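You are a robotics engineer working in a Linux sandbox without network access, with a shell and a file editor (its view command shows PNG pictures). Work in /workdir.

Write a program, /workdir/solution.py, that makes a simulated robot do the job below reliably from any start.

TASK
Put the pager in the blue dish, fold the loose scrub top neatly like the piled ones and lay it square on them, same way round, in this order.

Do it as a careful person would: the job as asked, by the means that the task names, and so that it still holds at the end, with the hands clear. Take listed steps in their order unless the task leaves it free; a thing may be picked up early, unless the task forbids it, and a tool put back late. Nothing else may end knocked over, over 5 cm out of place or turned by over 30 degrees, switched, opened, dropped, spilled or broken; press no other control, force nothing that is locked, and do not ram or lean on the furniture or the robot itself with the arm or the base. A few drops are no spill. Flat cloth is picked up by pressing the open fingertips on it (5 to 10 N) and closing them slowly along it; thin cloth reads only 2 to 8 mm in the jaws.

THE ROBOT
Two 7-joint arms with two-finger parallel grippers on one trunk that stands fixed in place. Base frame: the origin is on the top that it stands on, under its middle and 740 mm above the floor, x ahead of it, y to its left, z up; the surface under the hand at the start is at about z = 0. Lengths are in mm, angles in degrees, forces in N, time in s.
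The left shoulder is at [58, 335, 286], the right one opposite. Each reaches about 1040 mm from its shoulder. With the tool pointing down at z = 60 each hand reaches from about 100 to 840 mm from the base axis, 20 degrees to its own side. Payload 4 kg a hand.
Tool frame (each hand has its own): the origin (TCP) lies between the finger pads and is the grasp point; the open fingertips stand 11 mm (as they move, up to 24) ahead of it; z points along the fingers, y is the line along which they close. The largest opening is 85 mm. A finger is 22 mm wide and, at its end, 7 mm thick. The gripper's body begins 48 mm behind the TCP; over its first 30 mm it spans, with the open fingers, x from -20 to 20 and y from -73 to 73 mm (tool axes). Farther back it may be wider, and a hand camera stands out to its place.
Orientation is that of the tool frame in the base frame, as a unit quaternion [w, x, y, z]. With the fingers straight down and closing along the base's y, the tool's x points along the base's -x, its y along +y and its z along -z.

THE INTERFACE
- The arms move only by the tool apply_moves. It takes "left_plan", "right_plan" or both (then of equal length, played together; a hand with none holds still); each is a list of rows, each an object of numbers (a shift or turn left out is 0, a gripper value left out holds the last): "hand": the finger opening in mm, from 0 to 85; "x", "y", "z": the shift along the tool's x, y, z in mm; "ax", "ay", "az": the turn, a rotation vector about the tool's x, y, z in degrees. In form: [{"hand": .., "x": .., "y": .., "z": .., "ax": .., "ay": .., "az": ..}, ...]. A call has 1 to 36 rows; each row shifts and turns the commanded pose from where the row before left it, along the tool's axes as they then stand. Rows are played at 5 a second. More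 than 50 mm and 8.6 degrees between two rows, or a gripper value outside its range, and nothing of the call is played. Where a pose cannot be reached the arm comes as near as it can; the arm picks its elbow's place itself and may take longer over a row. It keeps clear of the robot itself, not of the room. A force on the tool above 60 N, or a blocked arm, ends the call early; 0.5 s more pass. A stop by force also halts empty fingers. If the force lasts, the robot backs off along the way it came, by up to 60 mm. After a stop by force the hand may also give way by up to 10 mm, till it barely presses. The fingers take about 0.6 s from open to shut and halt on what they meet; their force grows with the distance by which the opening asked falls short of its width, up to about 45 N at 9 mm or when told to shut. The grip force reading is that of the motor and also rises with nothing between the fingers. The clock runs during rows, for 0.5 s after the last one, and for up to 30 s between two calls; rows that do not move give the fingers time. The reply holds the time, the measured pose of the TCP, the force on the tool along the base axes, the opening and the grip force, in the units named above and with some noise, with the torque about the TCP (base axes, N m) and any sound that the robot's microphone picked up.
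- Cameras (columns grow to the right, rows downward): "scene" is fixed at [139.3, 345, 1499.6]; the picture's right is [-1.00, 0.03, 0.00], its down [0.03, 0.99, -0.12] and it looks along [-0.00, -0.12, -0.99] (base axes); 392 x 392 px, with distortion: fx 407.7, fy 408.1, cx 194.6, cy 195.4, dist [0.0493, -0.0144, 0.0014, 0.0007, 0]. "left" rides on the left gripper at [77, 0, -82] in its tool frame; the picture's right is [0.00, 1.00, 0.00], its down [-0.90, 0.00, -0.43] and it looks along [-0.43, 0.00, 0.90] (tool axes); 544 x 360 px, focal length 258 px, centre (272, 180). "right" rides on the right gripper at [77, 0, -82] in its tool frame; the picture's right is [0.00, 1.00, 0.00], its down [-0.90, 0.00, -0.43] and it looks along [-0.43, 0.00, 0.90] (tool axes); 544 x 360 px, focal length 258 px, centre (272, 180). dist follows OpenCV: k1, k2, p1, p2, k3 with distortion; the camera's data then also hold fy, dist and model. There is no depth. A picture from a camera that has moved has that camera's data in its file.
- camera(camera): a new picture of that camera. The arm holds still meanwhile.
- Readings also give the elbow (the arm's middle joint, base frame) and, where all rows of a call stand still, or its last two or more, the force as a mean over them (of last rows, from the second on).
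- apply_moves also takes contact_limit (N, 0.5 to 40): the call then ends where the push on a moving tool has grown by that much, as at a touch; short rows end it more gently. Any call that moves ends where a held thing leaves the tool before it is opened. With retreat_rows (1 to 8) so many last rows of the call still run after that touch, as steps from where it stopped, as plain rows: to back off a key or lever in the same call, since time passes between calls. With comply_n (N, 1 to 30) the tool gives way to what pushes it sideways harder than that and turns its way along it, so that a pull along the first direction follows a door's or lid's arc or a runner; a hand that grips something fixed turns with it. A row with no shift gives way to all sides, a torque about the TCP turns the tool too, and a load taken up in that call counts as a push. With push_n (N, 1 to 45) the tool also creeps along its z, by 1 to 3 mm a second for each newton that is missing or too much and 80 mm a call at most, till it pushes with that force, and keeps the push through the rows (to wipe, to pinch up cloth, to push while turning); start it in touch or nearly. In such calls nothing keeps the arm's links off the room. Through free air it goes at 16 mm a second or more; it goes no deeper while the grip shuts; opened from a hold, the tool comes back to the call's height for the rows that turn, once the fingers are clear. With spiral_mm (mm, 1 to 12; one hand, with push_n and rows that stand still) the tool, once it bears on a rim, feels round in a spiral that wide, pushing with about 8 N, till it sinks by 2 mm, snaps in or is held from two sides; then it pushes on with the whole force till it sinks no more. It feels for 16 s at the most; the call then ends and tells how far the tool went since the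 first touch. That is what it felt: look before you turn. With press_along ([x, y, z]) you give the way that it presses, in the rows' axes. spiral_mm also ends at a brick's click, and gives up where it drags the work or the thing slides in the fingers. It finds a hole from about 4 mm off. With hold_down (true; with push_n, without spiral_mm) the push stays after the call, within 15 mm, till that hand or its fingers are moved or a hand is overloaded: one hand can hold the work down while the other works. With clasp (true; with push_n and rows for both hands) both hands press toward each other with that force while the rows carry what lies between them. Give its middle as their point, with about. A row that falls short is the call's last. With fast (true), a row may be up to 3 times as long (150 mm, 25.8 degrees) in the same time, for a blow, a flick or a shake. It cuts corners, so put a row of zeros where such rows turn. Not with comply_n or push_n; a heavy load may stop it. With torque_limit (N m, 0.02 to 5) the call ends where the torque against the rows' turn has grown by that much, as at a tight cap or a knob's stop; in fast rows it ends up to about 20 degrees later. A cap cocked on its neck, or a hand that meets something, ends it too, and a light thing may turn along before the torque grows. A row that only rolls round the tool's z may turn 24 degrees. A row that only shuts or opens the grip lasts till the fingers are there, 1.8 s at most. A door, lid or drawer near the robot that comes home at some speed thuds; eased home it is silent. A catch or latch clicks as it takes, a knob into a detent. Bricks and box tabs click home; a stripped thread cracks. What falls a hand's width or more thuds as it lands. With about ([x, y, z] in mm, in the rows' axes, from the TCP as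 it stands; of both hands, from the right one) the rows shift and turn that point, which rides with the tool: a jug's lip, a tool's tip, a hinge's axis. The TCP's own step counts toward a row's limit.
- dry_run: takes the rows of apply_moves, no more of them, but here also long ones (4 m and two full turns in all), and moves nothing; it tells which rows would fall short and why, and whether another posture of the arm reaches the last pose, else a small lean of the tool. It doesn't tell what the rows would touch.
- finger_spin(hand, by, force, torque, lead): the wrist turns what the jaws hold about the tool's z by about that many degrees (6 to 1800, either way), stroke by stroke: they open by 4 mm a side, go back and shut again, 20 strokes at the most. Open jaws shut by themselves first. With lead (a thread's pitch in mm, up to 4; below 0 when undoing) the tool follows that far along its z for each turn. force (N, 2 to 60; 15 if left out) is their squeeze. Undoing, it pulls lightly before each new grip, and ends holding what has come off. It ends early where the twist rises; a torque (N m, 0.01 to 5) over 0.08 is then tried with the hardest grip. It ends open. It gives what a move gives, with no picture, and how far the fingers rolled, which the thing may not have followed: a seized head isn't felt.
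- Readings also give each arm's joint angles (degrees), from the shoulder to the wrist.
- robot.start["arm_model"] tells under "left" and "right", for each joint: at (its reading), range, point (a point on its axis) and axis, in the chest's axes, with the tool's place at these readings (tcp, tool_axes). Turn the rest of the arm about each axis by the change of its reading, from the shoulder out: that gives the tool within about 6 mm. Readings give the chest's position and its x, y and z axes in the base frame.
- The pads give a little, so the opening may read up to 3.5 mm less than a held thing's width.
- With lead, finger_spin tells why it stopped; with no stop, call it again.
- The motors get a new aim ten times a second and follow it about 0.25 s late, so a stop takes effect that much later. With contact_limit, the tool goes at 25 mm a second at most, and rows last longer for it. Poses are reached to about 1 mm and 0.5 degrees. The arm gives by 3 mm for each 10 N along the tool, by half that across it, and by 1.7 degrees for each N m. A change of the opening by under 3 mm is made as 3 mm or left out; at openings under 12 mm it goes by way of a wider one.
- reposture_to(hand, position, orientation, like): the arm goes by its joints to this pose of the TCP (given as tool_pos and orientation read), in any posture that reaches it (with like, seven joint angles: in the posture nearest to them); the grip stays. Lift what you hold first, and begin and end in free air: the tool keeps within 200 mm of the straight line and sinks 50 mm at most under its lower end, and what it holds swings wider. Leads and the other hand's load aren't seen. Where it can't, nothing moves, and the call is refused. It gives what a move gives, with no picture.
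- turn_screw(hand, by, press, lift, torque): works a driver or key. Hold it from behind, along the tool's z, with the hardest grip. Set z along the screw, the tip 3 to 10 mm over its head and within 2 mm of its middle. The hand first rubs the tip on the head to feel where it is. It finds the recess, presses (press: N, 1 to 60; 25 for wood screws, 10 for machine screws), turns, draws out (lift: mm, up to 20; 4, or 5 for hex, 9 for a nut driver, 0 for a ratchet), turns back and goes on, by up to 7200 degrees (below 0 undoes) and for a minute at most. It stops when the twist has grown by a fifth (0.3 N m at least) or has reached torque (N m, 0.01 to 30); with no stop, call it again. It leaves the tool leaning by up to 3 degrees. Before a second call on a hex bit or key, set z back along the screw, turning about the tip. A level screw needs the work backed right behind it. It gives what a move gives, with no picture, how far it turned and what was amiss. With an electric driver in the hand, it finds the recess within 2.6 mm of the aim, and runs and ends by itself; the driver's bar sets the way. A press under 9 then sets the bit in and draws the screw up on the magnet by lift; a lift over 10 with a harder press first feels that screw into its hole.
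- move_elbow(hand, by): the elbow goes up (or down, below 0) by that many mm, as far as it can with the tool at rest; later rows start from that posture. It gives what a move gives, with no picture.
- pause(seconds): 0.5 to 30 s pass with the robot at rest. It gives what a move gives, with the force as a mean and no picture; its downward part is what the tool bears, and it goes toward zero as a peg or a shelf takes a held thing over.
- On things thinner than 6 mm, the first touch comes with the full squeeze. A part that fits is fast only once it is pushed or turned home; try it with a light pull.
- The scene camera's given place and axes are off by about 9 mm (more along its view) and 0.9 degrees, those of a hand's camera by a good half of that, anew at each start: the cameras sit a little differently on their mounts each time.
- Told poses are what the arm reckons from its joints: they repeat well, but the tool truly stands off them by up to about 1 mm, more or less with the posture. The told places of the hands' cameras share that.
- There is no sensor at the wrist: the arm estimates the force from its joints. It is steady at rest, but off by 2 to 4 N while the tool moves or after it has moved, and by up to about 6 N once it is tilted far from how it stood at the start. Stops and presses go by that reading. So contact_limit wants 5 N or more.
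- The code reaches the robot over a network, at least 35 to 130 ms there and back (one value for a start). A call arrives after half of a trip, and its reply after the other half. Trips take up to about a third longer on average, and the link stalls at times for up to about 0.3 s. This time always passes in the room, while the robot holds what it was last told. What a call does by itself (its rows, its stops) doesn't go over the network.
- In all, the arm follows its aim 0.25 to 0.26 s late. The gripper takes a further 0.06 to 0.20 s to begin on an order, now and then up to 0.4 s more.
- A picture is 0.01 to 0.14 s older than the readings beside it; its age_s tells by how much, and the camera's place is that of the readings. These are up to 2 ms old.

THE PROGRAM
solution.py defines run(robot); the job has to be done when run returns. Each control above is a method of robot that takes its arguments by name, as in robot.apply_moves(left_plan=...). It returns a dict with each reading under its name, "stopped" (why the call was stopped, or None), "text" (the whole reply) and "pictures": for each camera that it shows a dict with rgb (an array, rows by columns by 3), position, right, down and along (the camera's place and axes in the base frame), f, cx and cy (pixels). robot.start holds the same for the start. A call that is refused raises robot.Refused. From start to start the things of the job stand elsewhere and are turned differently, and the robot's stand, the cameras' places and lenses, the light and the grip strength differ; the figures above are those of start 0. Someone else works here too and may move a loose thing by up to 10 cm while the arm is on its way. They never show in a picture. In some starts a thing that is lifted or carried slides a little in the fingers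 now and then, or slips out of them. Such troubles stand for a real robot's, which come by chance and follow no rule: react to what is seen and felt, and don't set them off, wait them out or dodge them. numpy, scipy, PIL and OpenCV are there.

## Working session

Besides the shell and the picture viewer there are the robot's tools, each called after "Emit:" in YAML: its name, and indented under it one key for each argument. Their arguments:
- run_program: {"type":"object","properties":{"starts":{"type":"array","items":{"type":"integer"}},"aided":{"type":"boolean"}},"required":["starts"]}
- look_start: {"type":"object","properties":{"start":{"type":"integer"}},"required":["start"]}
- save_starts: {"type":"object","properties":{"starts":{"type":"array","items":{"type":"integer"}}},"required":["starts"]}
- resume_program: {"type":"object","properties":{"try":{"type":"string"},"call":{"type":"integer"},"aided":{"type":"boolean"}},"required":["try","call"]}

Start 0 reads:
time_s: 0.0
left_tool_pos: [442.0, 624.0, 279.1]
left_orientation: [0.0, 0.001, 1.0, 0.0]
left_contact_force: [0.0, 0.0, 0.0]
left_torque: [0.0, 0.0, 0.0]
left_width: 85.2
left_grip_force: 0.1
left_joint angles: [-22.3, 25.7, 24.3, 80.1, -10.6, 76.5, -132.9]
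left_elbow: [229.1, 406.1, 663.8]
right_tool_pos: [375.6, 23.5, 295.2]
right_orientation: [0.0, 0.0, 1.0, 0.0]
right_contact_force: [0.0, 0.0, 0.0]
right_torque: [0.0, 0.0, 0.0]
right_width: 85.2
right_grip_force: 0.0
right_joint angles: [50.6, 23.3, 3.8, 79.1, -1.5, 77.7, 133.2]
right_elbow: [170.0, -205.0, 672.1]
chest position: [-0.0, 0.1, 285.9]
chest axes: [[1.0, -0.0002, 0.0], [0.0002, 1.0, 0.0], [0.0, 0.0, 1.0]]
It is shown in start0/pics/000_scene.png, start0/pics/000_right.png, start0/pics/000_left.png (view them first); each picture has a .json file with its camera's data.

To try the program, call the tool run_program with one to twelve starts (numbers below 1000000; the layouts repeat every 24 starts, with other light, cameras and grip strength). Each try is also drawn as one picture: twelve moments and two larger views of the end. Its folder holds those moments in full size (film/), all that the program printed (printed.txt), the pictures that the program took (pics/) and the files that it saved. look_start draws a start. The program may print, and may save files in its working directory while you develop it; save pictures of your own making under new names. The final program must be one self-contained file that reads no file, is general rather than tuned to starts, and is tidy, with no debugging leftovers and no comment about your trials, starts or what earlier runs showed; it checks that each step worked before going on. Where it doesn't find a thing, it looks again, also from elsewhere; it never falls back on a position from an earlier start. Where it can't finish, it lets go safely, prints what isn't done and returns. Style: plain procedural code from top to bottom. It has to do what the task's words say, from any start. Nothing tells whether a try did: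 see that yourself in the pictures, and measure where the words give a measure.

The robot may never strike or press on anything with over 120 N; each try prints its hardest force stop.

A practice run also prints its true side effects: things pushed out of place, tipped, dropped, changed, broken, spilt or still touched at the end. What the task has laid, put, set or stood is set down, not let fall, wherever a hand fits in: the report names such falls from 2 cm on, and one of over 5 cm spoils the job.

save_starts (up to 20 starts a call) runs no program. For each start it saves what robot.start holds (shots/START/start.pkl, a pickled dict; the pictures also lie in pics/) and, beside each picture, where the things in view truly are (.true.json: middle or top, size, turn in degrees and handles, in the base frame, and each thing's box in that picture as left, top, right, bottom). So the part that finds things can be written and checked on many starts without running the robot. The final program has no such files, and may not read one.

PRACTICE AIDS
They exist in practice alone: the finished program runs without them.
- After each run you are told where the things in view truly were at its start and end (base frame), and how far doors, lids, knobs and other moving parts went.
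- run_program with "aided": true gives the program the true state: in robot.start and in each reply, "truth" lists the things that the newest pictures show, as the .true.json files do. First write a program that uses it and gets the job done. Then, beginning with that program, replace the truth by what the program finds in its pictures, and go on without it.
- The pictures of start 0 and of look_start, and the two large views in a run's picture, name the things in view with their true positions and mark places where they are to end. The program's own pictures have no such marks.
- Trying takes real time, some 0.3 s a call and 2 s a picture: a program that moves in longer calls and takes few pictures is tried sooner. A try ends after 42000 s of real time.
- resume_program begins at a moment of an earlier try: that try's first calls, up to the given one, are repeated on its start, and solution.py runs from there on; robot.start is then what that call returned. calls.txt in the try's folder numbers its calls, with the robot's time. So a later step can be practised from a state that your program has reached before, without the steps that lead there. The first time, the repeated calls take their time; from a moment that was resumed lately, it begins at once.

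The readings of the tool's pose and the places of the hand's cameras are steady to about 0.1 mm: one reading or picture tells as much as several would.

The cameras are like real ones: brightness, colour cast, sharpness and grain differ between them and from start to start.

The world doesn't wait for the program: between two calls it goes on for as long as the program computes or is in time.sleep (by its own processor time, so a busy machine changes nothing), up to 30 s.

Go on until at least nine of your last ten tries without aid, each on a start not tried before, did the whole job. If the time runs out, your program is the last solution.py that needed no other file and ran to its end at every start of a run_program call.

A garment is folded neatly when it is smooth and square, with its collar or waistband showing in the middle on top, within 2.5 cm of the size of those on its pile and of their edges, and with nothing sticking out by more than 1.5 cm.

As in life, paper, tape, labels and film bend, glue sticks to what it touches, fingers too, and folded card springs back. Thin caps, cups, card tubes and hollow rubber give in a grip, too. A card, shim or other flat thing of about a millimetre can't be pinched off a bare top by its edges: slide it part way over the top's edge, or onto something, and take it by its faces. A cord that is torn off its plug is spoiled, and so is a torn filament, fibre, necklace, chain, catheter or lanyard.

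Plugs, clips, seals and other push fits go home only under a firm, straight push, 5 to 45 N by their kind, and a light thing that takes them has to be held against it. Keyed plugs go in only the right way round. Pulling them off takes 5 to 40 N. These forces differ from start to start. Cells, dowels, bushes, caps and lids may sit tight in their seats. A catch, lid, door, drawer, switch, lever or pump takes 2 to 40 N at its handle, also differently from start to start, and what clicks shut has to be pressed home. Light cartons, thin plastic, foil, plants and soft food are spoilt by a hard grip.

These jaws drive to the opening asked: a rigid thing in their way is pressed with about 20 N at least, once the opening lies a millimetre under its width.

```bash
cd /workdir; ls -laR . | head -50; cat start0/pics/*.json; nproc; free -g; python3 -c "import cv2, scipy, numpy; print(cv2.__version__, scipy.__version__, numpy.__version__)"
```

```text
.:
total 16
drwxr-xr-x  4 agent agent 4096 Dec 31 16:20 .
drwxr-xr-x 22 root  root  4096 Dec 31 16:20 ..
drwxr-xr-x  2 agent agent 4096 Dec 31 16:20 pics
drwxr-xr-x  3 agent agent 4096 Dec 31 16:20 start0

./pics:
total 8
drwxr-xr-x 2 agent agent 4096 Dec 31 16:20 .
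drwxr-xr-x 4 agent agent 4096 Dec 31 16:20 ..

./start0:
total 12
drwxr-xr-x 3 agent agent 4096 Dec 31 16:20 .
drwxr-xr-x 4 agent agent 4096 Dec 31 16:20 ..
drwxr-xr-x 2 agent agent 4096 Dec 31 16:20 pics

./start0/pics:
total 760
drwxr-xr-x 2 agent agent   4096 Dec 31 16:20 .
drwxr-xr-x 3 agent agent   4096 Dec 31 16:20 ..
-rw-r--r-- 1 agent agent    191 Jan  1  1970 000_left.json
-rw-r--r-- 1 agent agent 268802 Jan  1  1970 000_left.png
-rw-r--r-- 1 agent agent    191 Jan  1  1970 000_right.json
-rw-r--r-- 1 agent agent 258685 Jan  1  1970 000_right.png
-rw-r--r-- 1 agent agent    273 Jan  1  1970 000_scene.json
-rw-r--r-- 1 agent agent 223289 Jan  1  1970 000_scene.png
{"position": [364.7, 625.2, 360.6], "right": [0.0027, 1.0, 0.0008], "down": [0.903, -0.0028, 0.4296], "along": [0.4296, -0.0005, -0.903], "f": 257.5, "cx": 272.0, "cy": 180.0, "age_s": 0.046}{"position": [299.6, 23.5, 377.1], "right": [0.0012, 1.0, 0.0016], "down": [0.9027, -0.0018, 0.4302], "along": [0.4302, 0.0009, -0.9027], "f": 257.5, "cx": 272.0, "cy": 180.0, "age_s": 0.035}{"position": [139.3, 345.0, 1499.6], "right": [-0.9996, 0.0275, 0.0], "down": [0.0273, 0.9923, -0.1211], "along": [-0.0033, -0.121, -0.9926], "f": 407.7, "cx": 194.6, "cy": 195.4, "fy": 408.1, "dist": [0.0493, -0.0144, 0.0014, 0.0007, 0], "model": "radial", "age_s": 0.113}2
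               total        used        free      shared  buff/cache   available
Mem:               3           0           3           0           0           3
Swap:              0           0           0
4.12.0 1.16.1 2.3.5
```

View /workdir/start0/pics/000_scene.png

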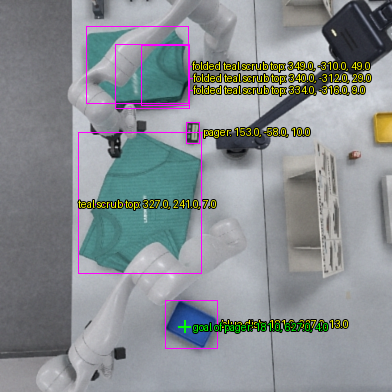

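View /workdir/start0/pics/000_right.png

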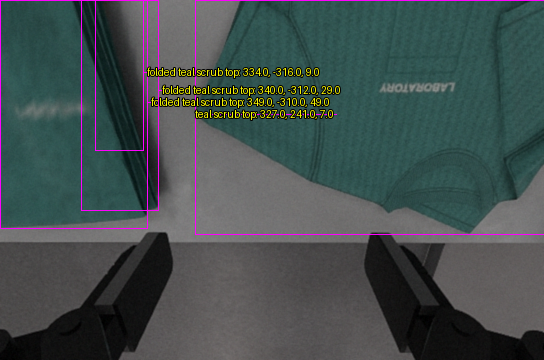

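View /workdir/start0/pics/000_left.png

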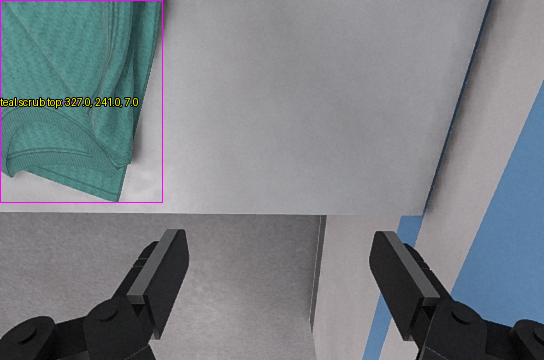

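Emit:
save_starts:
  starts: [0,1,2,3,4,5,6,7,8,9,10,11]

```text
shots/0: start.pkl, pics/000_scene.true.json, pics/000_right.true.json, pics/000_left.true.json
shots/1: start.pkl, pics/000_scene.true.json, pics/000_right.true.json, pics/000_left.true.json
shots/2: start.pkl, pics/000_scene.true.json, pics/000_right.true.json, pics/000_left.true.json
shots/3: start.pkl, pics/000_scene.true.json, pics/000_right.true.json, pics/000_left.true.json
shots/4: start.pkl, pics/000_scene.true.json, pics/000_right.true.json, pics/000_left.true.json
shots/5: start.pkl, pics/000_scene.true.json, pics/000_right.true.json, pics/000_left.true.json
shots/6: start.pkl, pics/000_scene.true.json, pics/000_right.true.json, pics/000_left.true.json
shots/7: start.pkl, pics/000_scene.true.json, pics/000_right.true.json, pics/000_left.true.json
shots/8: start.pkl, pics/000_scene.true.json, pics/000_right.true.json, pics/000_left.true.json
shots/9: start.pkl, pics/000_scene.true.json, pics/000_right.true.json, pics/000_left.true.json
shots/10: start.pkl, pics/000_scene.true.json, pics/000_right.true.json, pics/000_left.true.json
shots/11: start.pkl, pics/000_scene.true.json, pics/000_right.true.json, pics/000_left.true.json
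```

Emit:
look_start:
  start: 1

```text
time_s: 0.0
left_tool_pos: [406.9, 470.0, 295.4]
left_orientation: [0.001, 0.0, 1.0, 0.0]
left_contact_force: [0.0, 0.0, 0.0]
left_torque: [0.0, 0.0, 0.0]
left_width: 85.1
left_grip_force: 0.1
left_joint angles: [3.2, 10.5, 30.7, 98.3, -5.7, 72.6, -151.2]
left_elbow: [139.8, 331.9, 698.9]
right_tool_pos: [373.8, 41.2, 256.6]
right_orientation: [0.0, 0.0, 1.0, 0.0]
right_contact_force: [0.0, 0.0, 0.0]
right_torque: [0.0, 0.0, 0.0]
right_width: 85.1
right_grip_force: 0.0
right_joint angles: [48.7, 26.4, -1.4, 81.5, 0.6, 72.0, 129.8]
right_elbow: [187.0, -193.1, 663.0]
chest position: [-0.2, -0.1, 285.8]
chest axes: [[1.0, -0.0002, 0.0], [0.0002, 1.0, 0.0], [0.0, 0.0, 1.0]]
pictures: runs/002_start1/pics/000_scene.png, runs/002_start1/pics/000_right.png, runs/002_start1/pics/000_left.png
```

```bash
cd /workdir; ls shots/0 shots/0/pics; cat shots/0/pics/000_scene.true.json; echo; cat shots/1/pics/000_scene.true.json; python3 -c "
import pickle
d=pickle.load(open('shots/0/start.pkl','rb'))
for k,v in d.items():
    if k=='pictures':
        for c,p in v.items(): print(c,{a:(b.shape if a=='rgb' else b) for a,b in p.items()})
    else: print(k,repr(v))
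"
```

```text
shots/0:
pics
start.pkl

shots/0/pics:
000_left.json
000_left.png
000_left.true.json
000_right.json
000_right.png
000_right.true.json
000_scene.json
000_scene.png
000_scene.true.json
{"time_s": 0.0, "things": [{"name": "pager", "centre": [153.0, -58.0, 10.0], "size": [72.0, 46.0, 20.0], "yaw": 83.0, "tilt": 0, "foot_top_z": [0.0, 20.0], "box": [186, 122, 199, 143]}, {"name": "dish", "top": [181.0, 627.0, 4.0], "size": [104.0, 144.0], "yaw": 62.0}, {"name": "teal scrub top", "centre": [327.0, 241.0, 7.0], "corners": [[579.0, 374.0, 2.0], [238.0, 491.0, 24.0], [125.0, 44.0, 10.0], [368.0, -84.0, 3.0]], "top_z": 48.0, "own_corners": [[579.0, 374.0, 2.0], [370.0, -76.0, 2.0], [387.0, -66.0, 5.0], [279.0, 303.0, 9.0]], "lies_open": 0.49, "neck": [513.0, 298.0, 6.0], "box": [78, 132, 201, 273]}, {"name": "blue dish", "centre": [181.0, 627.0, 13.0], "size": [110.0, 150.0, 25.0], "yaw": 62.0, "tilt": 0, "foot_top_z": [0.0, 25.0], "box": [165, 300, 217, 348]}, {"name": "folded teal scrub top", "centre": [349.0, -310.0, 49.0], "size": [286.0, 372.0, 20.0], "yaw": 95.0, "tilt": 0, "foot_top_z": [39.0, 59.0], "box": [86, 26, 188, 103]}, {"name": "folded teal scrub top", "centre": [340.0, -312.0, 29.0], "size": [286.0, 372.0, 20.0], "yaw": 96.0, "tilt": 0, "foot_top_z": [16.0, 41.0], "box": [115, 44, 189, 108]}, {"name": "folded teal scrub top", "centre": [334.0, -316.0, 9.0], "size": [286.0, 372.0, 20.0], "yaw": 93.0, "tilt": 0, "foot_top_z": [-4.0, 22.0], "box": [141, 45, 189, 105]}]}
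{"time_s": 0.0, "things": [{"name": "pager", "centre": [182.0, -93.0, 10.0], "size": [72.0, 46.0, 20.0], "yaw": 125.0, "tilt": 0, "foot_top_z": [0.0, 20.0], "box": [87, 153, 113, 171]}, {"name": "dish", "top": [234.0, 628.0, 4.0], "size": [104.0, 144.0], "yaw": 78.0}, {"name": "teal scrub top", "centre": [327.0, 241.0, 7.0], "corners": [[579.0, 374.0, 2.0], [238.0, 491.0, 24.0], [125.0, 44.0, 10.0], [368.0, -84.0, 3.0]], "top_z": 48.0, "own_corners": [[579.0, 374.0, 2.0], [370.0, -76.0, 2.0], [387.0, -66.0, 5.0], [279.0, 303.0, 9.0]], "lies_open": 0.49, "neck": [513.0, 298.0, 6.0], "box": [52, 178, 229, 376]}, {"name": "blue dish", "centre": [234.0, 628.0, 13.0], "size": [110.0, 150.0, 25.0], "yaw": 78.0, "tilt": 0, "foot_top_z": [0.0, 25.0], "box": [233, 308, 304, 380]}, {"name": "folded teal scrub top", "centre": [379.0, -333.0, 49.0], "size": [286.0, 372.0, 20.0], "yaw": 93.0, "tilt": 0, "foot_top_z": [39.0, 59.0], "box": [-4, 102, 62, 201]}, {"name": "folded teal scrub top", "centre": [369.0, -333.0, 29.0], "size": [286.0, 372.0, 20.0], "yaw": 94.0, "tilt": 0, "foot_top_z": [16.0, 41.0], "box": [-4, 130, 64, 209]}, {"name": "folded teal scrub top", "centre": [364.0, -336.0, 9.0], "size": [286.0, 372.0, 20.0], "yaw": 91.0, "tilt": 0, "foot_top_z": [-4.0, 22.0], "box": [-4, 108, 65, 210]}]}stopped None
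text 'time_s: 0.0\nleft_tool_pos: [442.0, 624.0, 279.1]\nleft_orientation: [0.0, 0.001, 1.0, 0.0]\nleft_contact_force: [0.0, 0.0, 0.0]\nleft_torque: [0.0, 0.0, 0.0]\nleft_width: 85.2\nleft_grip_force: 0.1\nleft_joint angles: [-22.3, 25.7, 24.3, 80.1, -10.6, 76.5, -132.9]\nleft_elbow: [229.1, 406.1, 663.8]\nright_tool_pos: [375.6, 23.5, 295.2]\nright_orientation: [0.0, 0.0, 1.0, 0.0]\nright_contact_force: [0.0, 0.0, 0.0]\nright_torque: [0.0, 0.0, 0.0]\nright_width: 85.2\nright_grip_force: 0.0\nright_joint angles: [50.6, 23.3, 3.8, 79.1, -1.5, 77.7, 133.2]\nright_elbow: [170.0, -205.0, 672.1]\nchest position: [-0.0, 0.1, 285.9]\nchest axes: [[1.0, -0.0002, 0.0], [0.0002, 1.0, 0.0], [0.0, 0.0, 1.0]]'
time_s 0.0
left_tool_pos [442.0, 624.0, 279.1]
left_orientation [0.0, 0.001, 1.0, 0.0]
left_contact_force [0.0, 0.0, 0.0]
left_torque [0.0, 0.0, 0.0]
left_width 85.2
left_grip_force 0.1
left_joint angles [-22.3, 25.7, 24.3, 80.1, -10.6, 76.5, -132.9]
left_elbow [229.1, 406.1, 663.8]
right_tool_pos [375.6, 23.5, 295.2]
right_orientation [0.0, 0.0, 1.0, 0.0]
right_contact_force [0.0, 0.0, 0.0]
right_torque [0.0, 0.0, 0.0]
right_width 85.2
right_grip_force 0.0
right_joint angles [50.6, 23.3, 3.8, 79.1, -1.5, 77.7, 133.2]
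right_elbow [170.0, -205.0, 672.1]
chest position [-0.0, 0.1, 285.9]
chest axes [[1.0, -0.0002, 0.0], [0.0002, 1.0, 0.0], [0.0, 0.0, 1.0]]
scene {'position': array([ 139.3,  345. , 1499.6]), 'right': array([-0.9996,  0.0275,  0.    ]), 'down': array([ 0.0273,  0.9923, -0.1211]), 'along': array([-0.0033, -0.121 , -0.9926]), 'f': 407.7, 'cx': 194.6, 'cy': 195.4, 'fy': 408.1, 'dist': array([ 0.0493, -0.0144,  0.0014,  0.0007,  0.    ]), 'model': 'radial', 'age_s': 0.113, 'rgb': (392, 392, 3)}
right {'position': array([299.6,  23.5, 377.1]), 'right': array([0.0012, 1.    , 0.0016]), 'down': array([ 0.9027, -0.0018,  0.4302]), 'along': array([ 4.302e-01,  9.000e-04, -9.027e-01]), 'f': 257.5, 'cx': 272.0, 'cy': 180.0, 'age_s': 0.035, 'rgb': (360, 544, 3)}
left {'position': array([364.7, 625.2, 360.6]), 'right': array([2.7e-03, 1.0e+00, 8.0e-04]), 'down': array([ 0.903 , -0.0028,  0.4296]), 'along': array([ 4.296e-01, -5.000e-04, -9.030e-01]), 'f': 257.5, 'cx': 272.0, 'cy': 180.0, 'age_s': 0.046, 'rgb': (360, 544, 3)}
arm_model {'left': {'at': [-22.3, 25.72, 24.27, 80.13, -10.58, 76.45, -132.94], 'range': [[-175.0, 175.0], [-126.0, 126.0], [-175.0, 175.0], [2.0, 145.0], [-175.0, 175.0], [-117.0, 117.0], [-175.0, 175.0]], 'point': [[60.0, 330.0, -128.3], [58.0, 335.0, 0.0], [140.0, 375.5, 189.6], [228.9, 405.7, 378.0], [371.6, 549.2, 327.8], [442.1, 624.3, 302.8], [442.1, 624.0, 135.4]], 'axis': [[0.0, 0.0, -1.0], [-0.3795, 0.9252, 0.0], [0.4016, 0.1647, 0.9009], [-0.6886, 0.7029, 0.1784], [0.6637, 0.71, -0.2353], [-0.7305, 0.6829, 0.0], [-0.0008, -0.0009, -1.0]], 'slides': [False, False, False, False, False, False, False], 'tcp': [442.0, 623.9, -6.7], 'tool_axes': [[-1.0, 0.0022, 0.0008], [0.0022, 1.0, -0.0009], [-0.0008, -0.0009, -1.0]]}, 'right': {'at': [50.56, 23.29, 3.77, 79.07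, -1.51, 77.69, 133.2], 'range': [[-175.0, 175.0], [-126.0, 126.0], [-175.0, 175.0], [2.0, 145.0], [-175.0, 175.0], [-117.0, 117.0], [-175.0, 175.0]], 'point': [[60.0, -330.0, -128.3], [64.2, -333.4, 0.0], [121.9, -273.2, 193.3], [170.1, -204.7, 386.4], [304.9, -51.9, 341.8], [375.6, 23.6, 319.2], [375.5, 23.7, 151.7]], 'axis': [[0.0, 0.0, 1.0], [-0.7723, 0.6353, 0.0], [-0.2511, -0.3053, -0.9185], [-0.7323, 0.6805, -0.026], [-0.6691, -0.7119, 0.2132], [-0.7287, 0.6848, -0.0002], [-0.0002, 0.0001, 1.0]], 'slides': [False, False, False, False, False, False, False], 'tcp': [375.6, 23.7, 9.7], 'tool_axes': [[-1.0, 0.0004, -0.0002], [0.0004, 1.0, -0.0001], [0.0002, -0.0001, -1.0]]}}
```

```bash
cd /workdir; mkdir -p dev; cat > dev/mont.py <<'E'
import pickle,sys,cv2,numpy as np
ss=[int(a) for a in sys.argv[2:]]
ims=[]
for s in ss:
    d=pickle.load(open(f'shots/{s}/start.pkl','rb'))
    im=cv2.resize(d['pictures']['scene']['rgb'],(588,588),interpolation=cv2.INTER_CUBIC)[:,:,::-1].copy()
    cv2.putText(im,str(s),(5,25),0,0.9,(0,0,255),2)
    ims.append(im)
while len(ims)%3: ims.append(ims[0]*0)
cv2.imwrite(sys.argv[1],np.vstack([np.hstack(ims[i:i+3]) for i in range(0,len(ims),3)]))
E
python3 dev/mont.py dev/m0.png 0 1 2 3 4 5; python3 dev/mont.py dev/m1.png 6 7 8 9 10 11
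```

```text
(no output)
```

View /workdir/dev/m0.png

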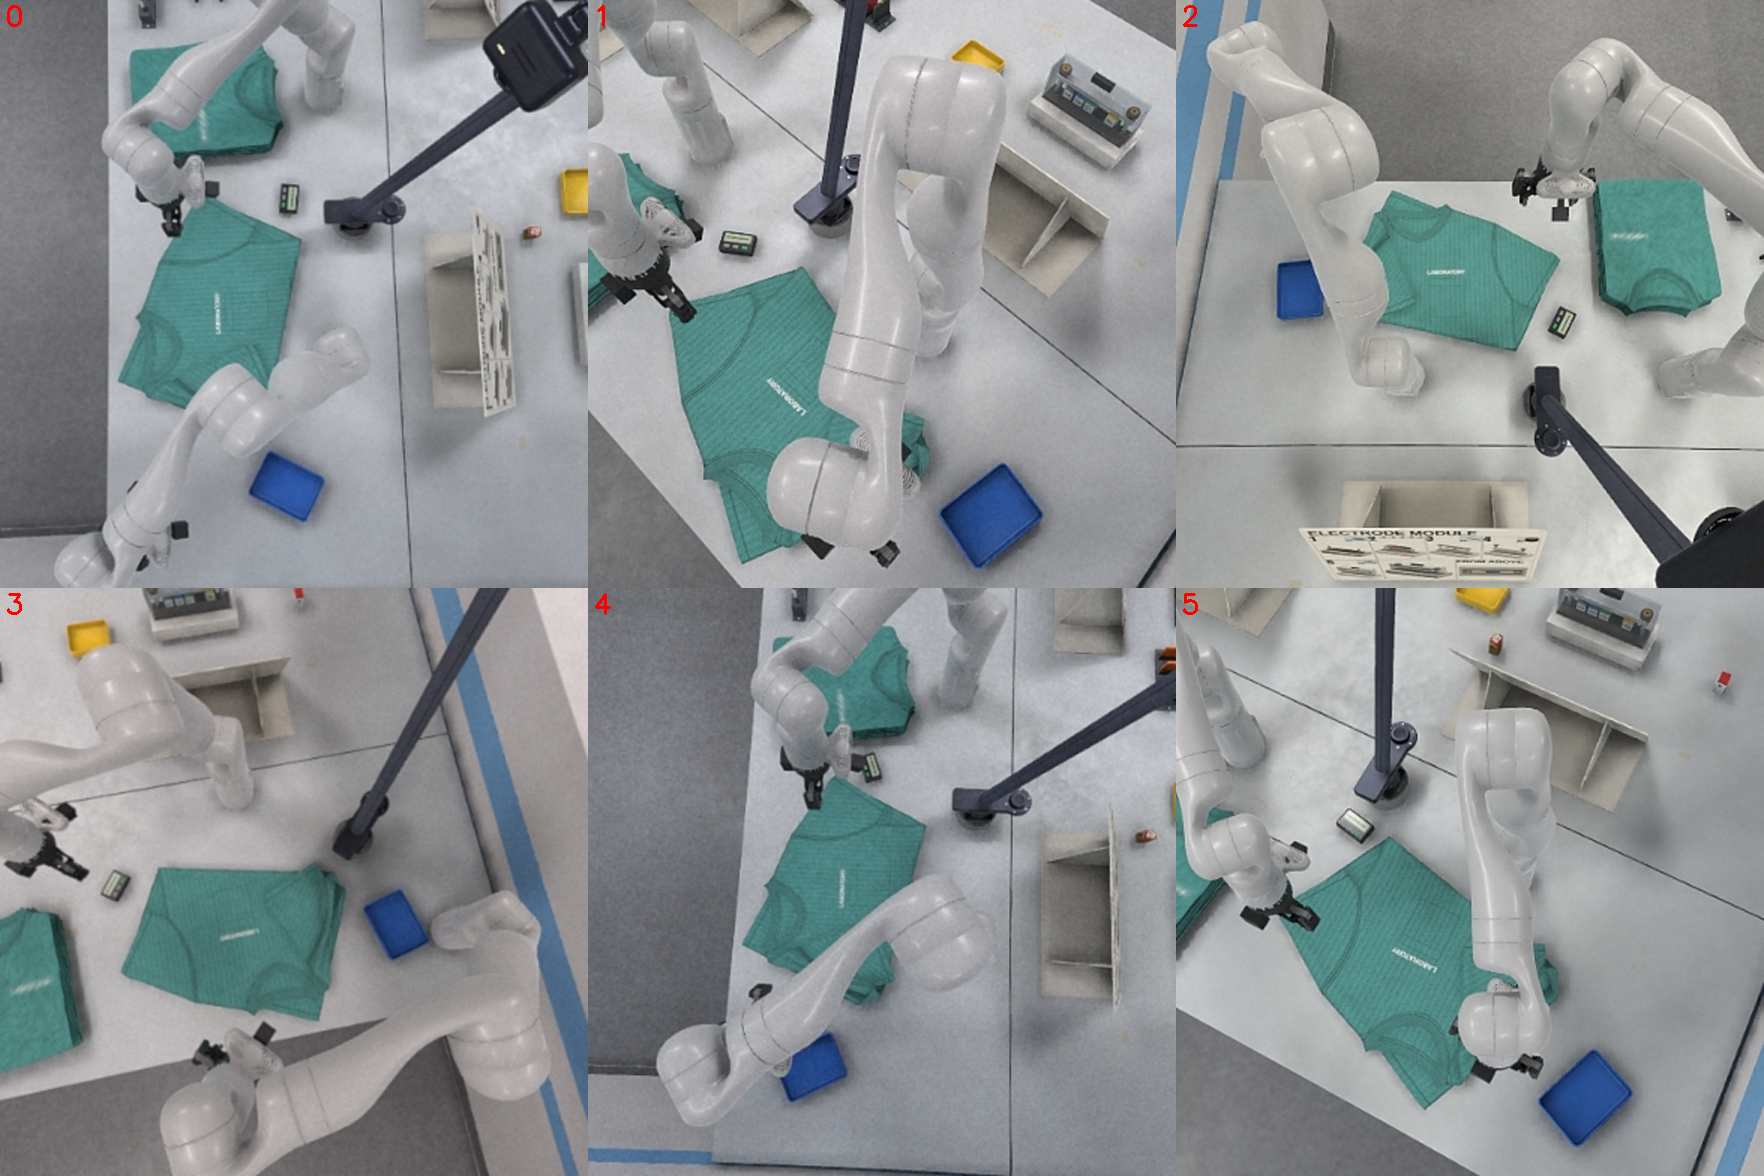

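View /workdir/dev/m1.png

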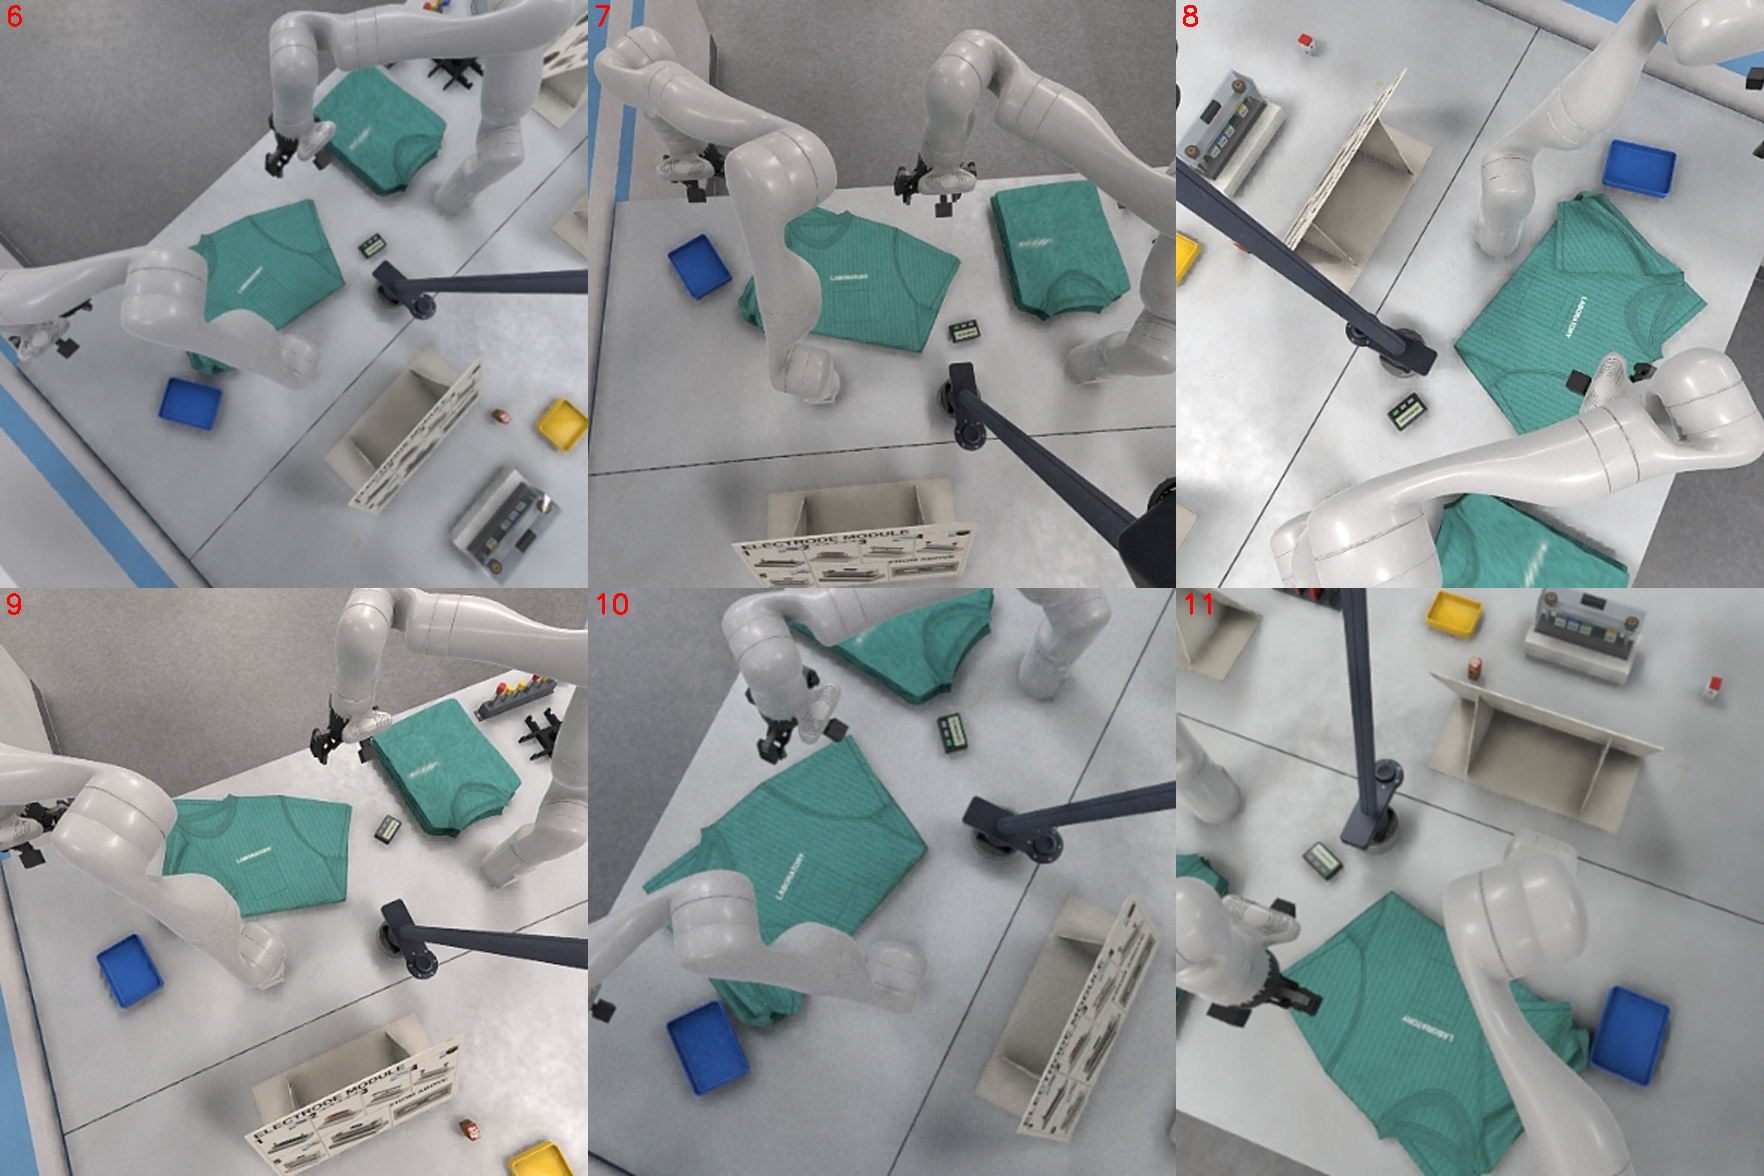

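```bash
cd /workdir; python3 -c "
import json,pickle
for s in range(12):
    d=pickle.load(open(f'shots/{s}/start.pkl','rb'))
    print('==',s,d['left_tool_pos'],d['right_tool_pos'],d['pictures']['scene']['position'],d['pictures']['scene']['f'],d['pictures']['left']['f'],d['pictures']['right']['f'], d['chest position'])
    for t in json.load(open(f'shots/{s}/pics/000_scene.true.json'))['things']:
        t.pop('box',None)
        if t['name']!='dish': print('   ',list(t.values()))
"
```

```text
== 0 [442.0, 624.0, 279.1] [375.6, 23.5, 295.2] [ 139.3  345.  1499.6] 407.7 257.5 257.5 [-0.0, 0.1, 285.9]
    ['pager', [153.0, -58.0, 10.0], [72.0, 46.0, 20.0], 83.0, 0, [0.0, 20.0]]
    ['teal scrub top', [327.0, 241.0, 7.0], [[579.0, 374.0, 2.0], [238.0, 491.0, 24.0], [125.0, 44.0, 10.0], [368.0, -84.0, 3.0]], 48.0, [[579.0, 374.0, 2.0], [370.0, -76.0, 2.0], [387.0, -66.0, 5.0], [279.0, 303.0, 9.0]], 0.49, [513.0, 298.0, 6.0]]
    ['blue dish', [181.0, 627.0, 13.0], [110.0, 150.0, 25.0], 62.0, 0, [0.0, 25.0]]
    ['folded teal scrub top', [349.0, -310.0, 49.0], [286.0, 372.0, 20.0], 95.0, 0, [39.0, 59.0]]
    ['folded teal scrub top', [340.0, -312.0, 29.0], [286.0, 372.0, 20.0], 96.0, 0, [16.0, 41.0]]
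    ['folded teal scrub top', [334.0, -316.0, 9.0], [286.0, 372.0, 20.0], 93.0, 0, [-4.0, 22.0]]
== 1 [406.9, 470.0, 295.4] [373.8, 41.2, 256.6] [ 417.6  514.5 1072.3] 382.1 257.5 257.5 [-0.2, -0.1, 285.8]
    ['pager', [182.0, -93.0, 10.0], [72.0, 46.0, 20.0], 125.0, 0, [0.0, 20.0]]
    ['teal scrub top', [327.0, 241.0, 7.0], [[579.0, 374.0, 2.0], [238.0, 491.0, 24.0], [125.0, 44.0, 10.0], [368.0, -84.0, 3.0]], 48.0, [[579.0, 374.0, 2.0], [370.0, -76.0, 2.0], [387.0, -66.0, 5.0], [279.0, 303.0, 9.0]], 0.49, [513.0, 298.0, 6.0]]
    ['blue dish', [234.0, 628.0, 13.0], [110.0, 150.0, 25.0], 78.0, 0, [0.0, 25.0]]
    ['folded teal scrub top', [379.0, -333.0, 49.0], [286.0, 372.0, 20.0], 93.0, 0, [39.0, 59.0]]
    ['folded teal scrub top', [369.0, -333.0, 29.0], [286.0, 372.0, 20.0], 94.0, 0, [16.0, 41.0]]
    ['folded teal scrub top', [364.0, -336.0, 9.0], [286.0, 372.0, 20.0], 91.0, 0, [-4.0, 22.0]]
== 2 [477.5, 504.6, 246.1] [375.4, 19.6, 314.5] [ -42.4  175.3 1091.5] 289.1 257.5 257.5 [-0.2, 0.0, 285.9]
    ['pager', [195.0, -60.0, 10.0], [72.0, 46.0, 20.0], 152.0, 0, [0.0, 20.0]]
    ['teal scrub top', [321.0, 258.0, 7.0], [[571.0, 393.0, 2.0], [229.0, 507.0, 24.0], [121.0, 59.0, 10.0], [365.0, -67.0, 3.0]], 48.0, [[571.0, 393.0, 2.0], [367.0, -59.0, 2.0], [383.0, -48.0, 5.0], [272.0, 319.0, 9.0]], 0.49, [506.0, 316.0, 6.0]]
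    ['blue dish', [279.0, 610.0, 13.0], [110.0, 150.0, 25.0], 97.0, 0, [0.0, 25.0]]
    ['folded teal scrub top', [398.0, -302.0, 49.0], [286.0, 372.0, 20.0], 90.0, 0, [39.0, 59.0]]
    ['folded teal scrub top', [388.0, -298.0, 29.0], [286.0, 372.0, 20.0], 91.0, 0, [16.0, 41.0]]
    ['folded teal scrub top', [381.0, -301.0, 9.0], [286.0, 372.0, 20.0], 89.0, 0, [-4.0, 22.0]]
== 3 [539.0, 70.0, 335.9] [436.5, -450.9, 244.0] [ 339.3   44.3 1120.1] 293.4 257.5 257.5 [-0.0, 0.1, 286.0]
    ['pager', [439.0, -435.0, 10.0], [72.0, 46.0, 20.0], -171.0, 0, [0.0, 20.0]]
    ['teal scrub top', [343.0, -93.0, 7.0], [[428.0, 178.0, 2.0], [104.0, 20.0, 24.0], [340.0, -375.0, 10.0], [602.0, -294.0, 3.0]], 48.0, [[428.0, 178.0, 2.0], [598.0, -287.0, 2.0], [603.0, -268.0, 5.0], [266.0, -83.0, 9.0]], 0.49, [435.0, 78.0, 6.0]]
    ['folded teal scrub top', [774.0, -484.0, 49.0], [286.0, 372.0, 20.0], 141.0, 0, [39.0, 59.0]]
    ['folded teal scrub top', [770.0, -492.0, 29.0], [286.0, 372.0, 20.0], 142.0, 0, [16.0, 41.0]]
    ['folded teal scrub top', [769.0, -498.0, 9.0], [286.0, 372.0, 20.0], 139.0, 0, [-4.0, 22.0]]
== 4 [434.1, 505.7, 294.9] [375.6, 28.3, 264.4] [ 242.9  345.8 1148.1] 298.1 257.5 257.5 [-0.1, -0.1, 285.8]
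    ['pager', [280.0, -105.0, 10.0], [72.0, 46.0, 20.0], 110.0, 0, [0.0, 20.0]]
    ['teal scrub top', [327.0, 241.0, 7.0], [[579.0, 374.0, 2.0], [238.0, 491.0, 24.0], [125.0, 44.0, 10.0], [368.0, -84.0, 3.0]], 48.0, [[579.0, 374.0, 2.0], [370.0, -76.0, 2.0], [387.0, -66.0, 5.0], [279.0, 303.0, 9.0]], 0.49, [513.0, 298.0, 6.0]]
    ['blue dish', [384.0, 651.0, 13.0], [110.0, 150.0, 25.0], 117.0, 0, [0.0, 25.0]]
    ['folded teal scrub top', [358.0, -318.0, 49.0], [286.0, 372.0, 20.0], 99.0, 0, [39.0, 59.0]]
    ['folded teal scrub top', [350.0, -317.0, 29.0], [286.0, 372.0, 20.0], 100.0, 0, [16.0, 41.0]]
    ['folded teal scrub top', [345.0, -327.0, 9.0], [286.0, 372.0, 20.0], 97.0, 0, [-4.0, 22.0]]
== 5 [422.6, 463.3, 290.0] [374.3, 37.2, 237.2] [ 552.8  479.8 1441.9] 484.6 257.5 257.5 [0.2, 0.2, 286.0]
    ['pager', [109.0, -15.0, 10.0], [72.0, 46.0, 20.0], 80.0, 0, [0.0, 20.0]]
    ['teal scrub top', [298.0, 258.0, 7.0], [[549.0, 391.0, 2.0], [216.0, 511.0, 14.0], [97.0, 61.0, 10.0], [340.0, -67.0, 3.0]], 48.0, [[549.0, 391.0, 2.0], [341.0, -59.0, 2.0], [358.0, -48.0, 5.0], [250.0, 320.0, 9.0]], 0.49, [484.0, 315.0, 6.0]]
    ['blue dish', [390.0, 648.0, 13.0], [110.0, 150.0, 25.0], 68.0, 0, [0.0, 25.0]]
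    ['folded teal scrub top', [382.0, -334.0, 49.0], [286.0, 372.0, 20.0], 86.0, 0, [39.0, 59.0]]
    ['folded teal scrub top', [372.0, -325.0, 29.0], [286.0, 372.0, 20.0], 87.0, 0, [16.0, 41.0]]
    ['folded teal scrub top', [367.0, -327.0, 9.0], [286.0, 372.0, 20.0], 84.0, 0, [-4.0, 22.0]]
== 6 [446.8, 602.4, 305.1] [376.0, 15.6, 296.6] [  54.7  331.3 1139.5] 268.6 257.5 257.5 [-0.1, -0.1, 285.6]
    ['pager', [127.0, -61.0, 10.0], [72.0, 46.0, 20.0], 81.0, 0, [0.0, 20.0]]
    ['teal scrub top', [301.0, 279.0, 7.0], [[549.0, 418.0, 2.0], [204.0, 526.0, 24.0], [105.0, 76.0, 10.0], [352.0, -45.0, 3.0]], 48.0, [[549.0, 418.0, 2.0], [353.0, -38.0, 2.0], [370.0, -26.0, 5.0], [251.0, 339.0, 9.0]], 0.49, [485.0, 340.0, 6.0]]
    ['blue dish', [180.0, 608.0, 13.0], [110.0, 150.0, 25.0], 120.0, 0, [0.0, 25.0]]
    ['folded teal scrub top', [358.0, -327.0, 49.0], [286.0, 372.0, 20.0], 92.0, 0, [39.0, 59.0]]
    ['folded teal scrub top', [349.0, -325.0, 29.0], [286.0, 372.0, 20.0], 93.0, 0, [16.0, 41.0]]
    ['folded teal scrub top', [343.0, -328.0, 9.0], [286.0, 372.0, 20.0], 90.0, 0, [-4.0, 22.0]]
== 7 [454.9, 496.9, 293.4] [371.1, 64.4, 340.6] [ -51.5  212.6 1112.2] 289.7 257.5 257.5 [-0.1, -0.0, 285.8]
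    ['pager', [163.0, -39.0, 10.0], [72.0, 46.0, 20.0], 100.0, 0, [0.0, 20.0]]
    ['teal scrub top', [324.0, 268.0, 7.0], [[580.0, 392.0, 2.0], [243.0, 521.0, 24.0], [116.0, 78.0, 10.0], [355.0, -58.0, 3.0]], 48.0, [[580.0, 392.0, 2.0], [357.0, -51.0, 2.0], [374.0, -40.0, 5.0], [278.0, 331.0, 9.0]], 0.48, [512.0, 319.0, 6.0]]
    ['blue dish', [388.0, 634.0, 13.0], [110.0, 150.0, 25.0], 120.0, 0, [0.0, 25.0]]
== 8 [433.3, 637.5, 271.6] [374.0, 42.4, 341.7] [ 183.9  -72.4 1143. ] 357.2 257.5 257.5 [0.1, -0.2, 285.7]
    ['pager', [64.0, -101.0, 10.0], [72.0, 46.0, 20.0], -114.0, 0, [0.0, 20.0]]
    ['teal scrub top', [283.0, 264.0, 7.0], [[532.0, 400.0, 2.0], [189.0, 512.0, 24.0], [84.0, 64.0, 10.0], [329.0, -60.0, 3.0]], 48.0, [[532.0, 400.0, 2.0], [331.0, -53.0, 2.0], [347.0, -42.0, 5.0], [233.0, 325.0, 9.0]], 0.49, [467.0, 324.0, 6.0]]
    ['blue dish', [273.0, 624.0, 13.0], [110.0, 150.0, 25.0], 103.0, 0, [0.0, 25.0]]
== 9 [402.0, 605.3, 327.2] [375.9, 5.2, 304.7] [ -83.   299.2 1101.4] 288.1 257.5 257.5 [0.0, -0.2, 285.8]
    ['pager', [273.0, -113.0, 10.0], [72.0, 46.0, 20.0], 124.0, 0, [0.0, 20.0]]
    ['teal scrub top', [342.0, 270.0, 7.0], [[595.0, 397.0, 2.0], [257.0, 521.0, 24.0], [136.0, 77.0, 10.0], [377.0, -56.0, 3.0]], 48.0, [[595.0, 397.0, 2.0], [379.0, -48.0, 2.0], [396.0, -38.0, 5.0], [294.0, 332.0, 9.0]], 0.48, [528.0, 323.0, 6.0]]
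    ['blue dish', [184.0, 637.0, 13.0], [110.0, 150.0, 25.0], 99.0, 0, [0.0, 25.0]]
    ['folded teal scrub top', [371.0, -333.0, 49.0], [286.0, 372.0, 20.0], 95.0, 0, [39.0, 59.0]]
    ['folded teal scrub top', [362.0, -336.0, 29.0], [286.0, 372.0, 20.0], 96.0, 0, [16.0, 41.0]]
    ['folded teal scrub top', [356.0, -339.0, 9.0], [286.0, 372.0, 20.0], 93.0, 0, [-4.0, 22.0]]
== 10 [495.4, 565.9, 257.9] [371.2, 60.4, 331.9] [  69.4  326.3 1522.9] 522.9 257.5 257.5 [0.0, 0.1, 285.9]
    ['pager', [166.0, -141.0, 10.0], [72.0, 46.0, 20.0], 131.0, 0, [0.0, 20.0]]
    ['teal scrub top', [313.0, 275.0, 7.0], [[568.0, 400.0, 2.0], [231.0, 527.0, 24.0], [105.0, 84.0, 10.0], [344.0, -51.0, 3.0]], 48.0, [[568.0, 400.0, 2.0], [346.0, -44.0, 2.0], [363.0, -33.0, 5.0], [267.0, 338.0, 9.0]], 0.49, [500.0, 326.0, 6.0]]
    ['blue dish', [308.0, 608.0, 13.0], [110.0, 150.0, 25.0], 52.0, 0, [0.0, 25.0]]
== 11 [501.9, 521.2, 282.8] [370.0, 71.2, 335.8] [ 399.5  334.6 1129. ] 395.6 257.5 257.5 [-0.1, 0.1, 285.8]
    ['pager', [99.0, -69.0, 10.0], [72.0, 46.0, 20.0], 67.0, 0, [0.0, 20.0]]
    ['teal scrub top', [314.0, 270.0, 7.0], [[571.0, 393.0, 2.0], [235.0, 523.0, 25.0], [105.0, 81.0, 10.0], [343.0, -56.0, 3.0]], 48.0, [[571.0, 393.0, 2.0], [345.0, -49.0, 2.0], [362.0, -39.0, 5.0], [269.0, 334.0, 9.0]], 0.49, [502.0, 319.0, 6.0]]
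    ['blue dish', [200.0, 590.0, 13.0], [110.0, 150.0, 25.0], 89.0, 0, [0.0, 25.0]]
```

Emit:
save_starts:
  starts: [12,13,14,15,16,17,18,19,20,21,22,23,24,27,51]

```text
shots/12: start.pkl, pics/000_scene.true.json, pics/000_right.true.json, pics/000_left.true.json
shots/13: start.pkl, pics/000_scene.true.json, pics/000_right.true.json, pics/000_left.true.json
shots/14: start.pkl, pics/000_scene.true.json, pics/000_right.true.json, pics/000_left.true.json
shots/15: start.pkl, pics/000_scene.true.json, pics/000_right.true.json, pics/000_left.true.json
shots/16: start.pkl, pics/000_scene.true.json, pics/000_right.true.json, pics/000_left.true.json
shots/17: start.pkl, pics/000_scene.true.json, pics/000_right.true.json, pics/000_left.true.json
shots/18: start.pkl, pics/000_scene.true.json, pics/000_right.true.json, pics/000_left.true.json
shots/19: start.pkl, pics/000_scene.true.json, pics/000_right.true.json, pics/000_left.true.json
shots/20: start.pkl, pics/000_scene.true.json, pics/000_right.true.json, pics/000_left.true.json
shots/21: start.pkl, pics/000_scene.true.json, pics/000_right.true.json, pics/000_left.true.json
shots/22: start.pkl, pics/000_scene.true.json, pics/000_right.true.json, pics/000_left.true.json
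shots/23: start.pkl, pics/000_scene.true.json, pics/000_right.true.json, pics/000_left.true.json
shots/24: start.pkl, pics/000_scene.true.json, pics/000_right.true.json, pics/000_left.true.json
shots/27: start.pkl, pics/000_scene.true.json, pics/000_right.true.json, pics/000_left.true.json
shots/51: start.pkl, pics/000_scene.true.json, pics/000_right.true.json, pics/000_left.true.json
```

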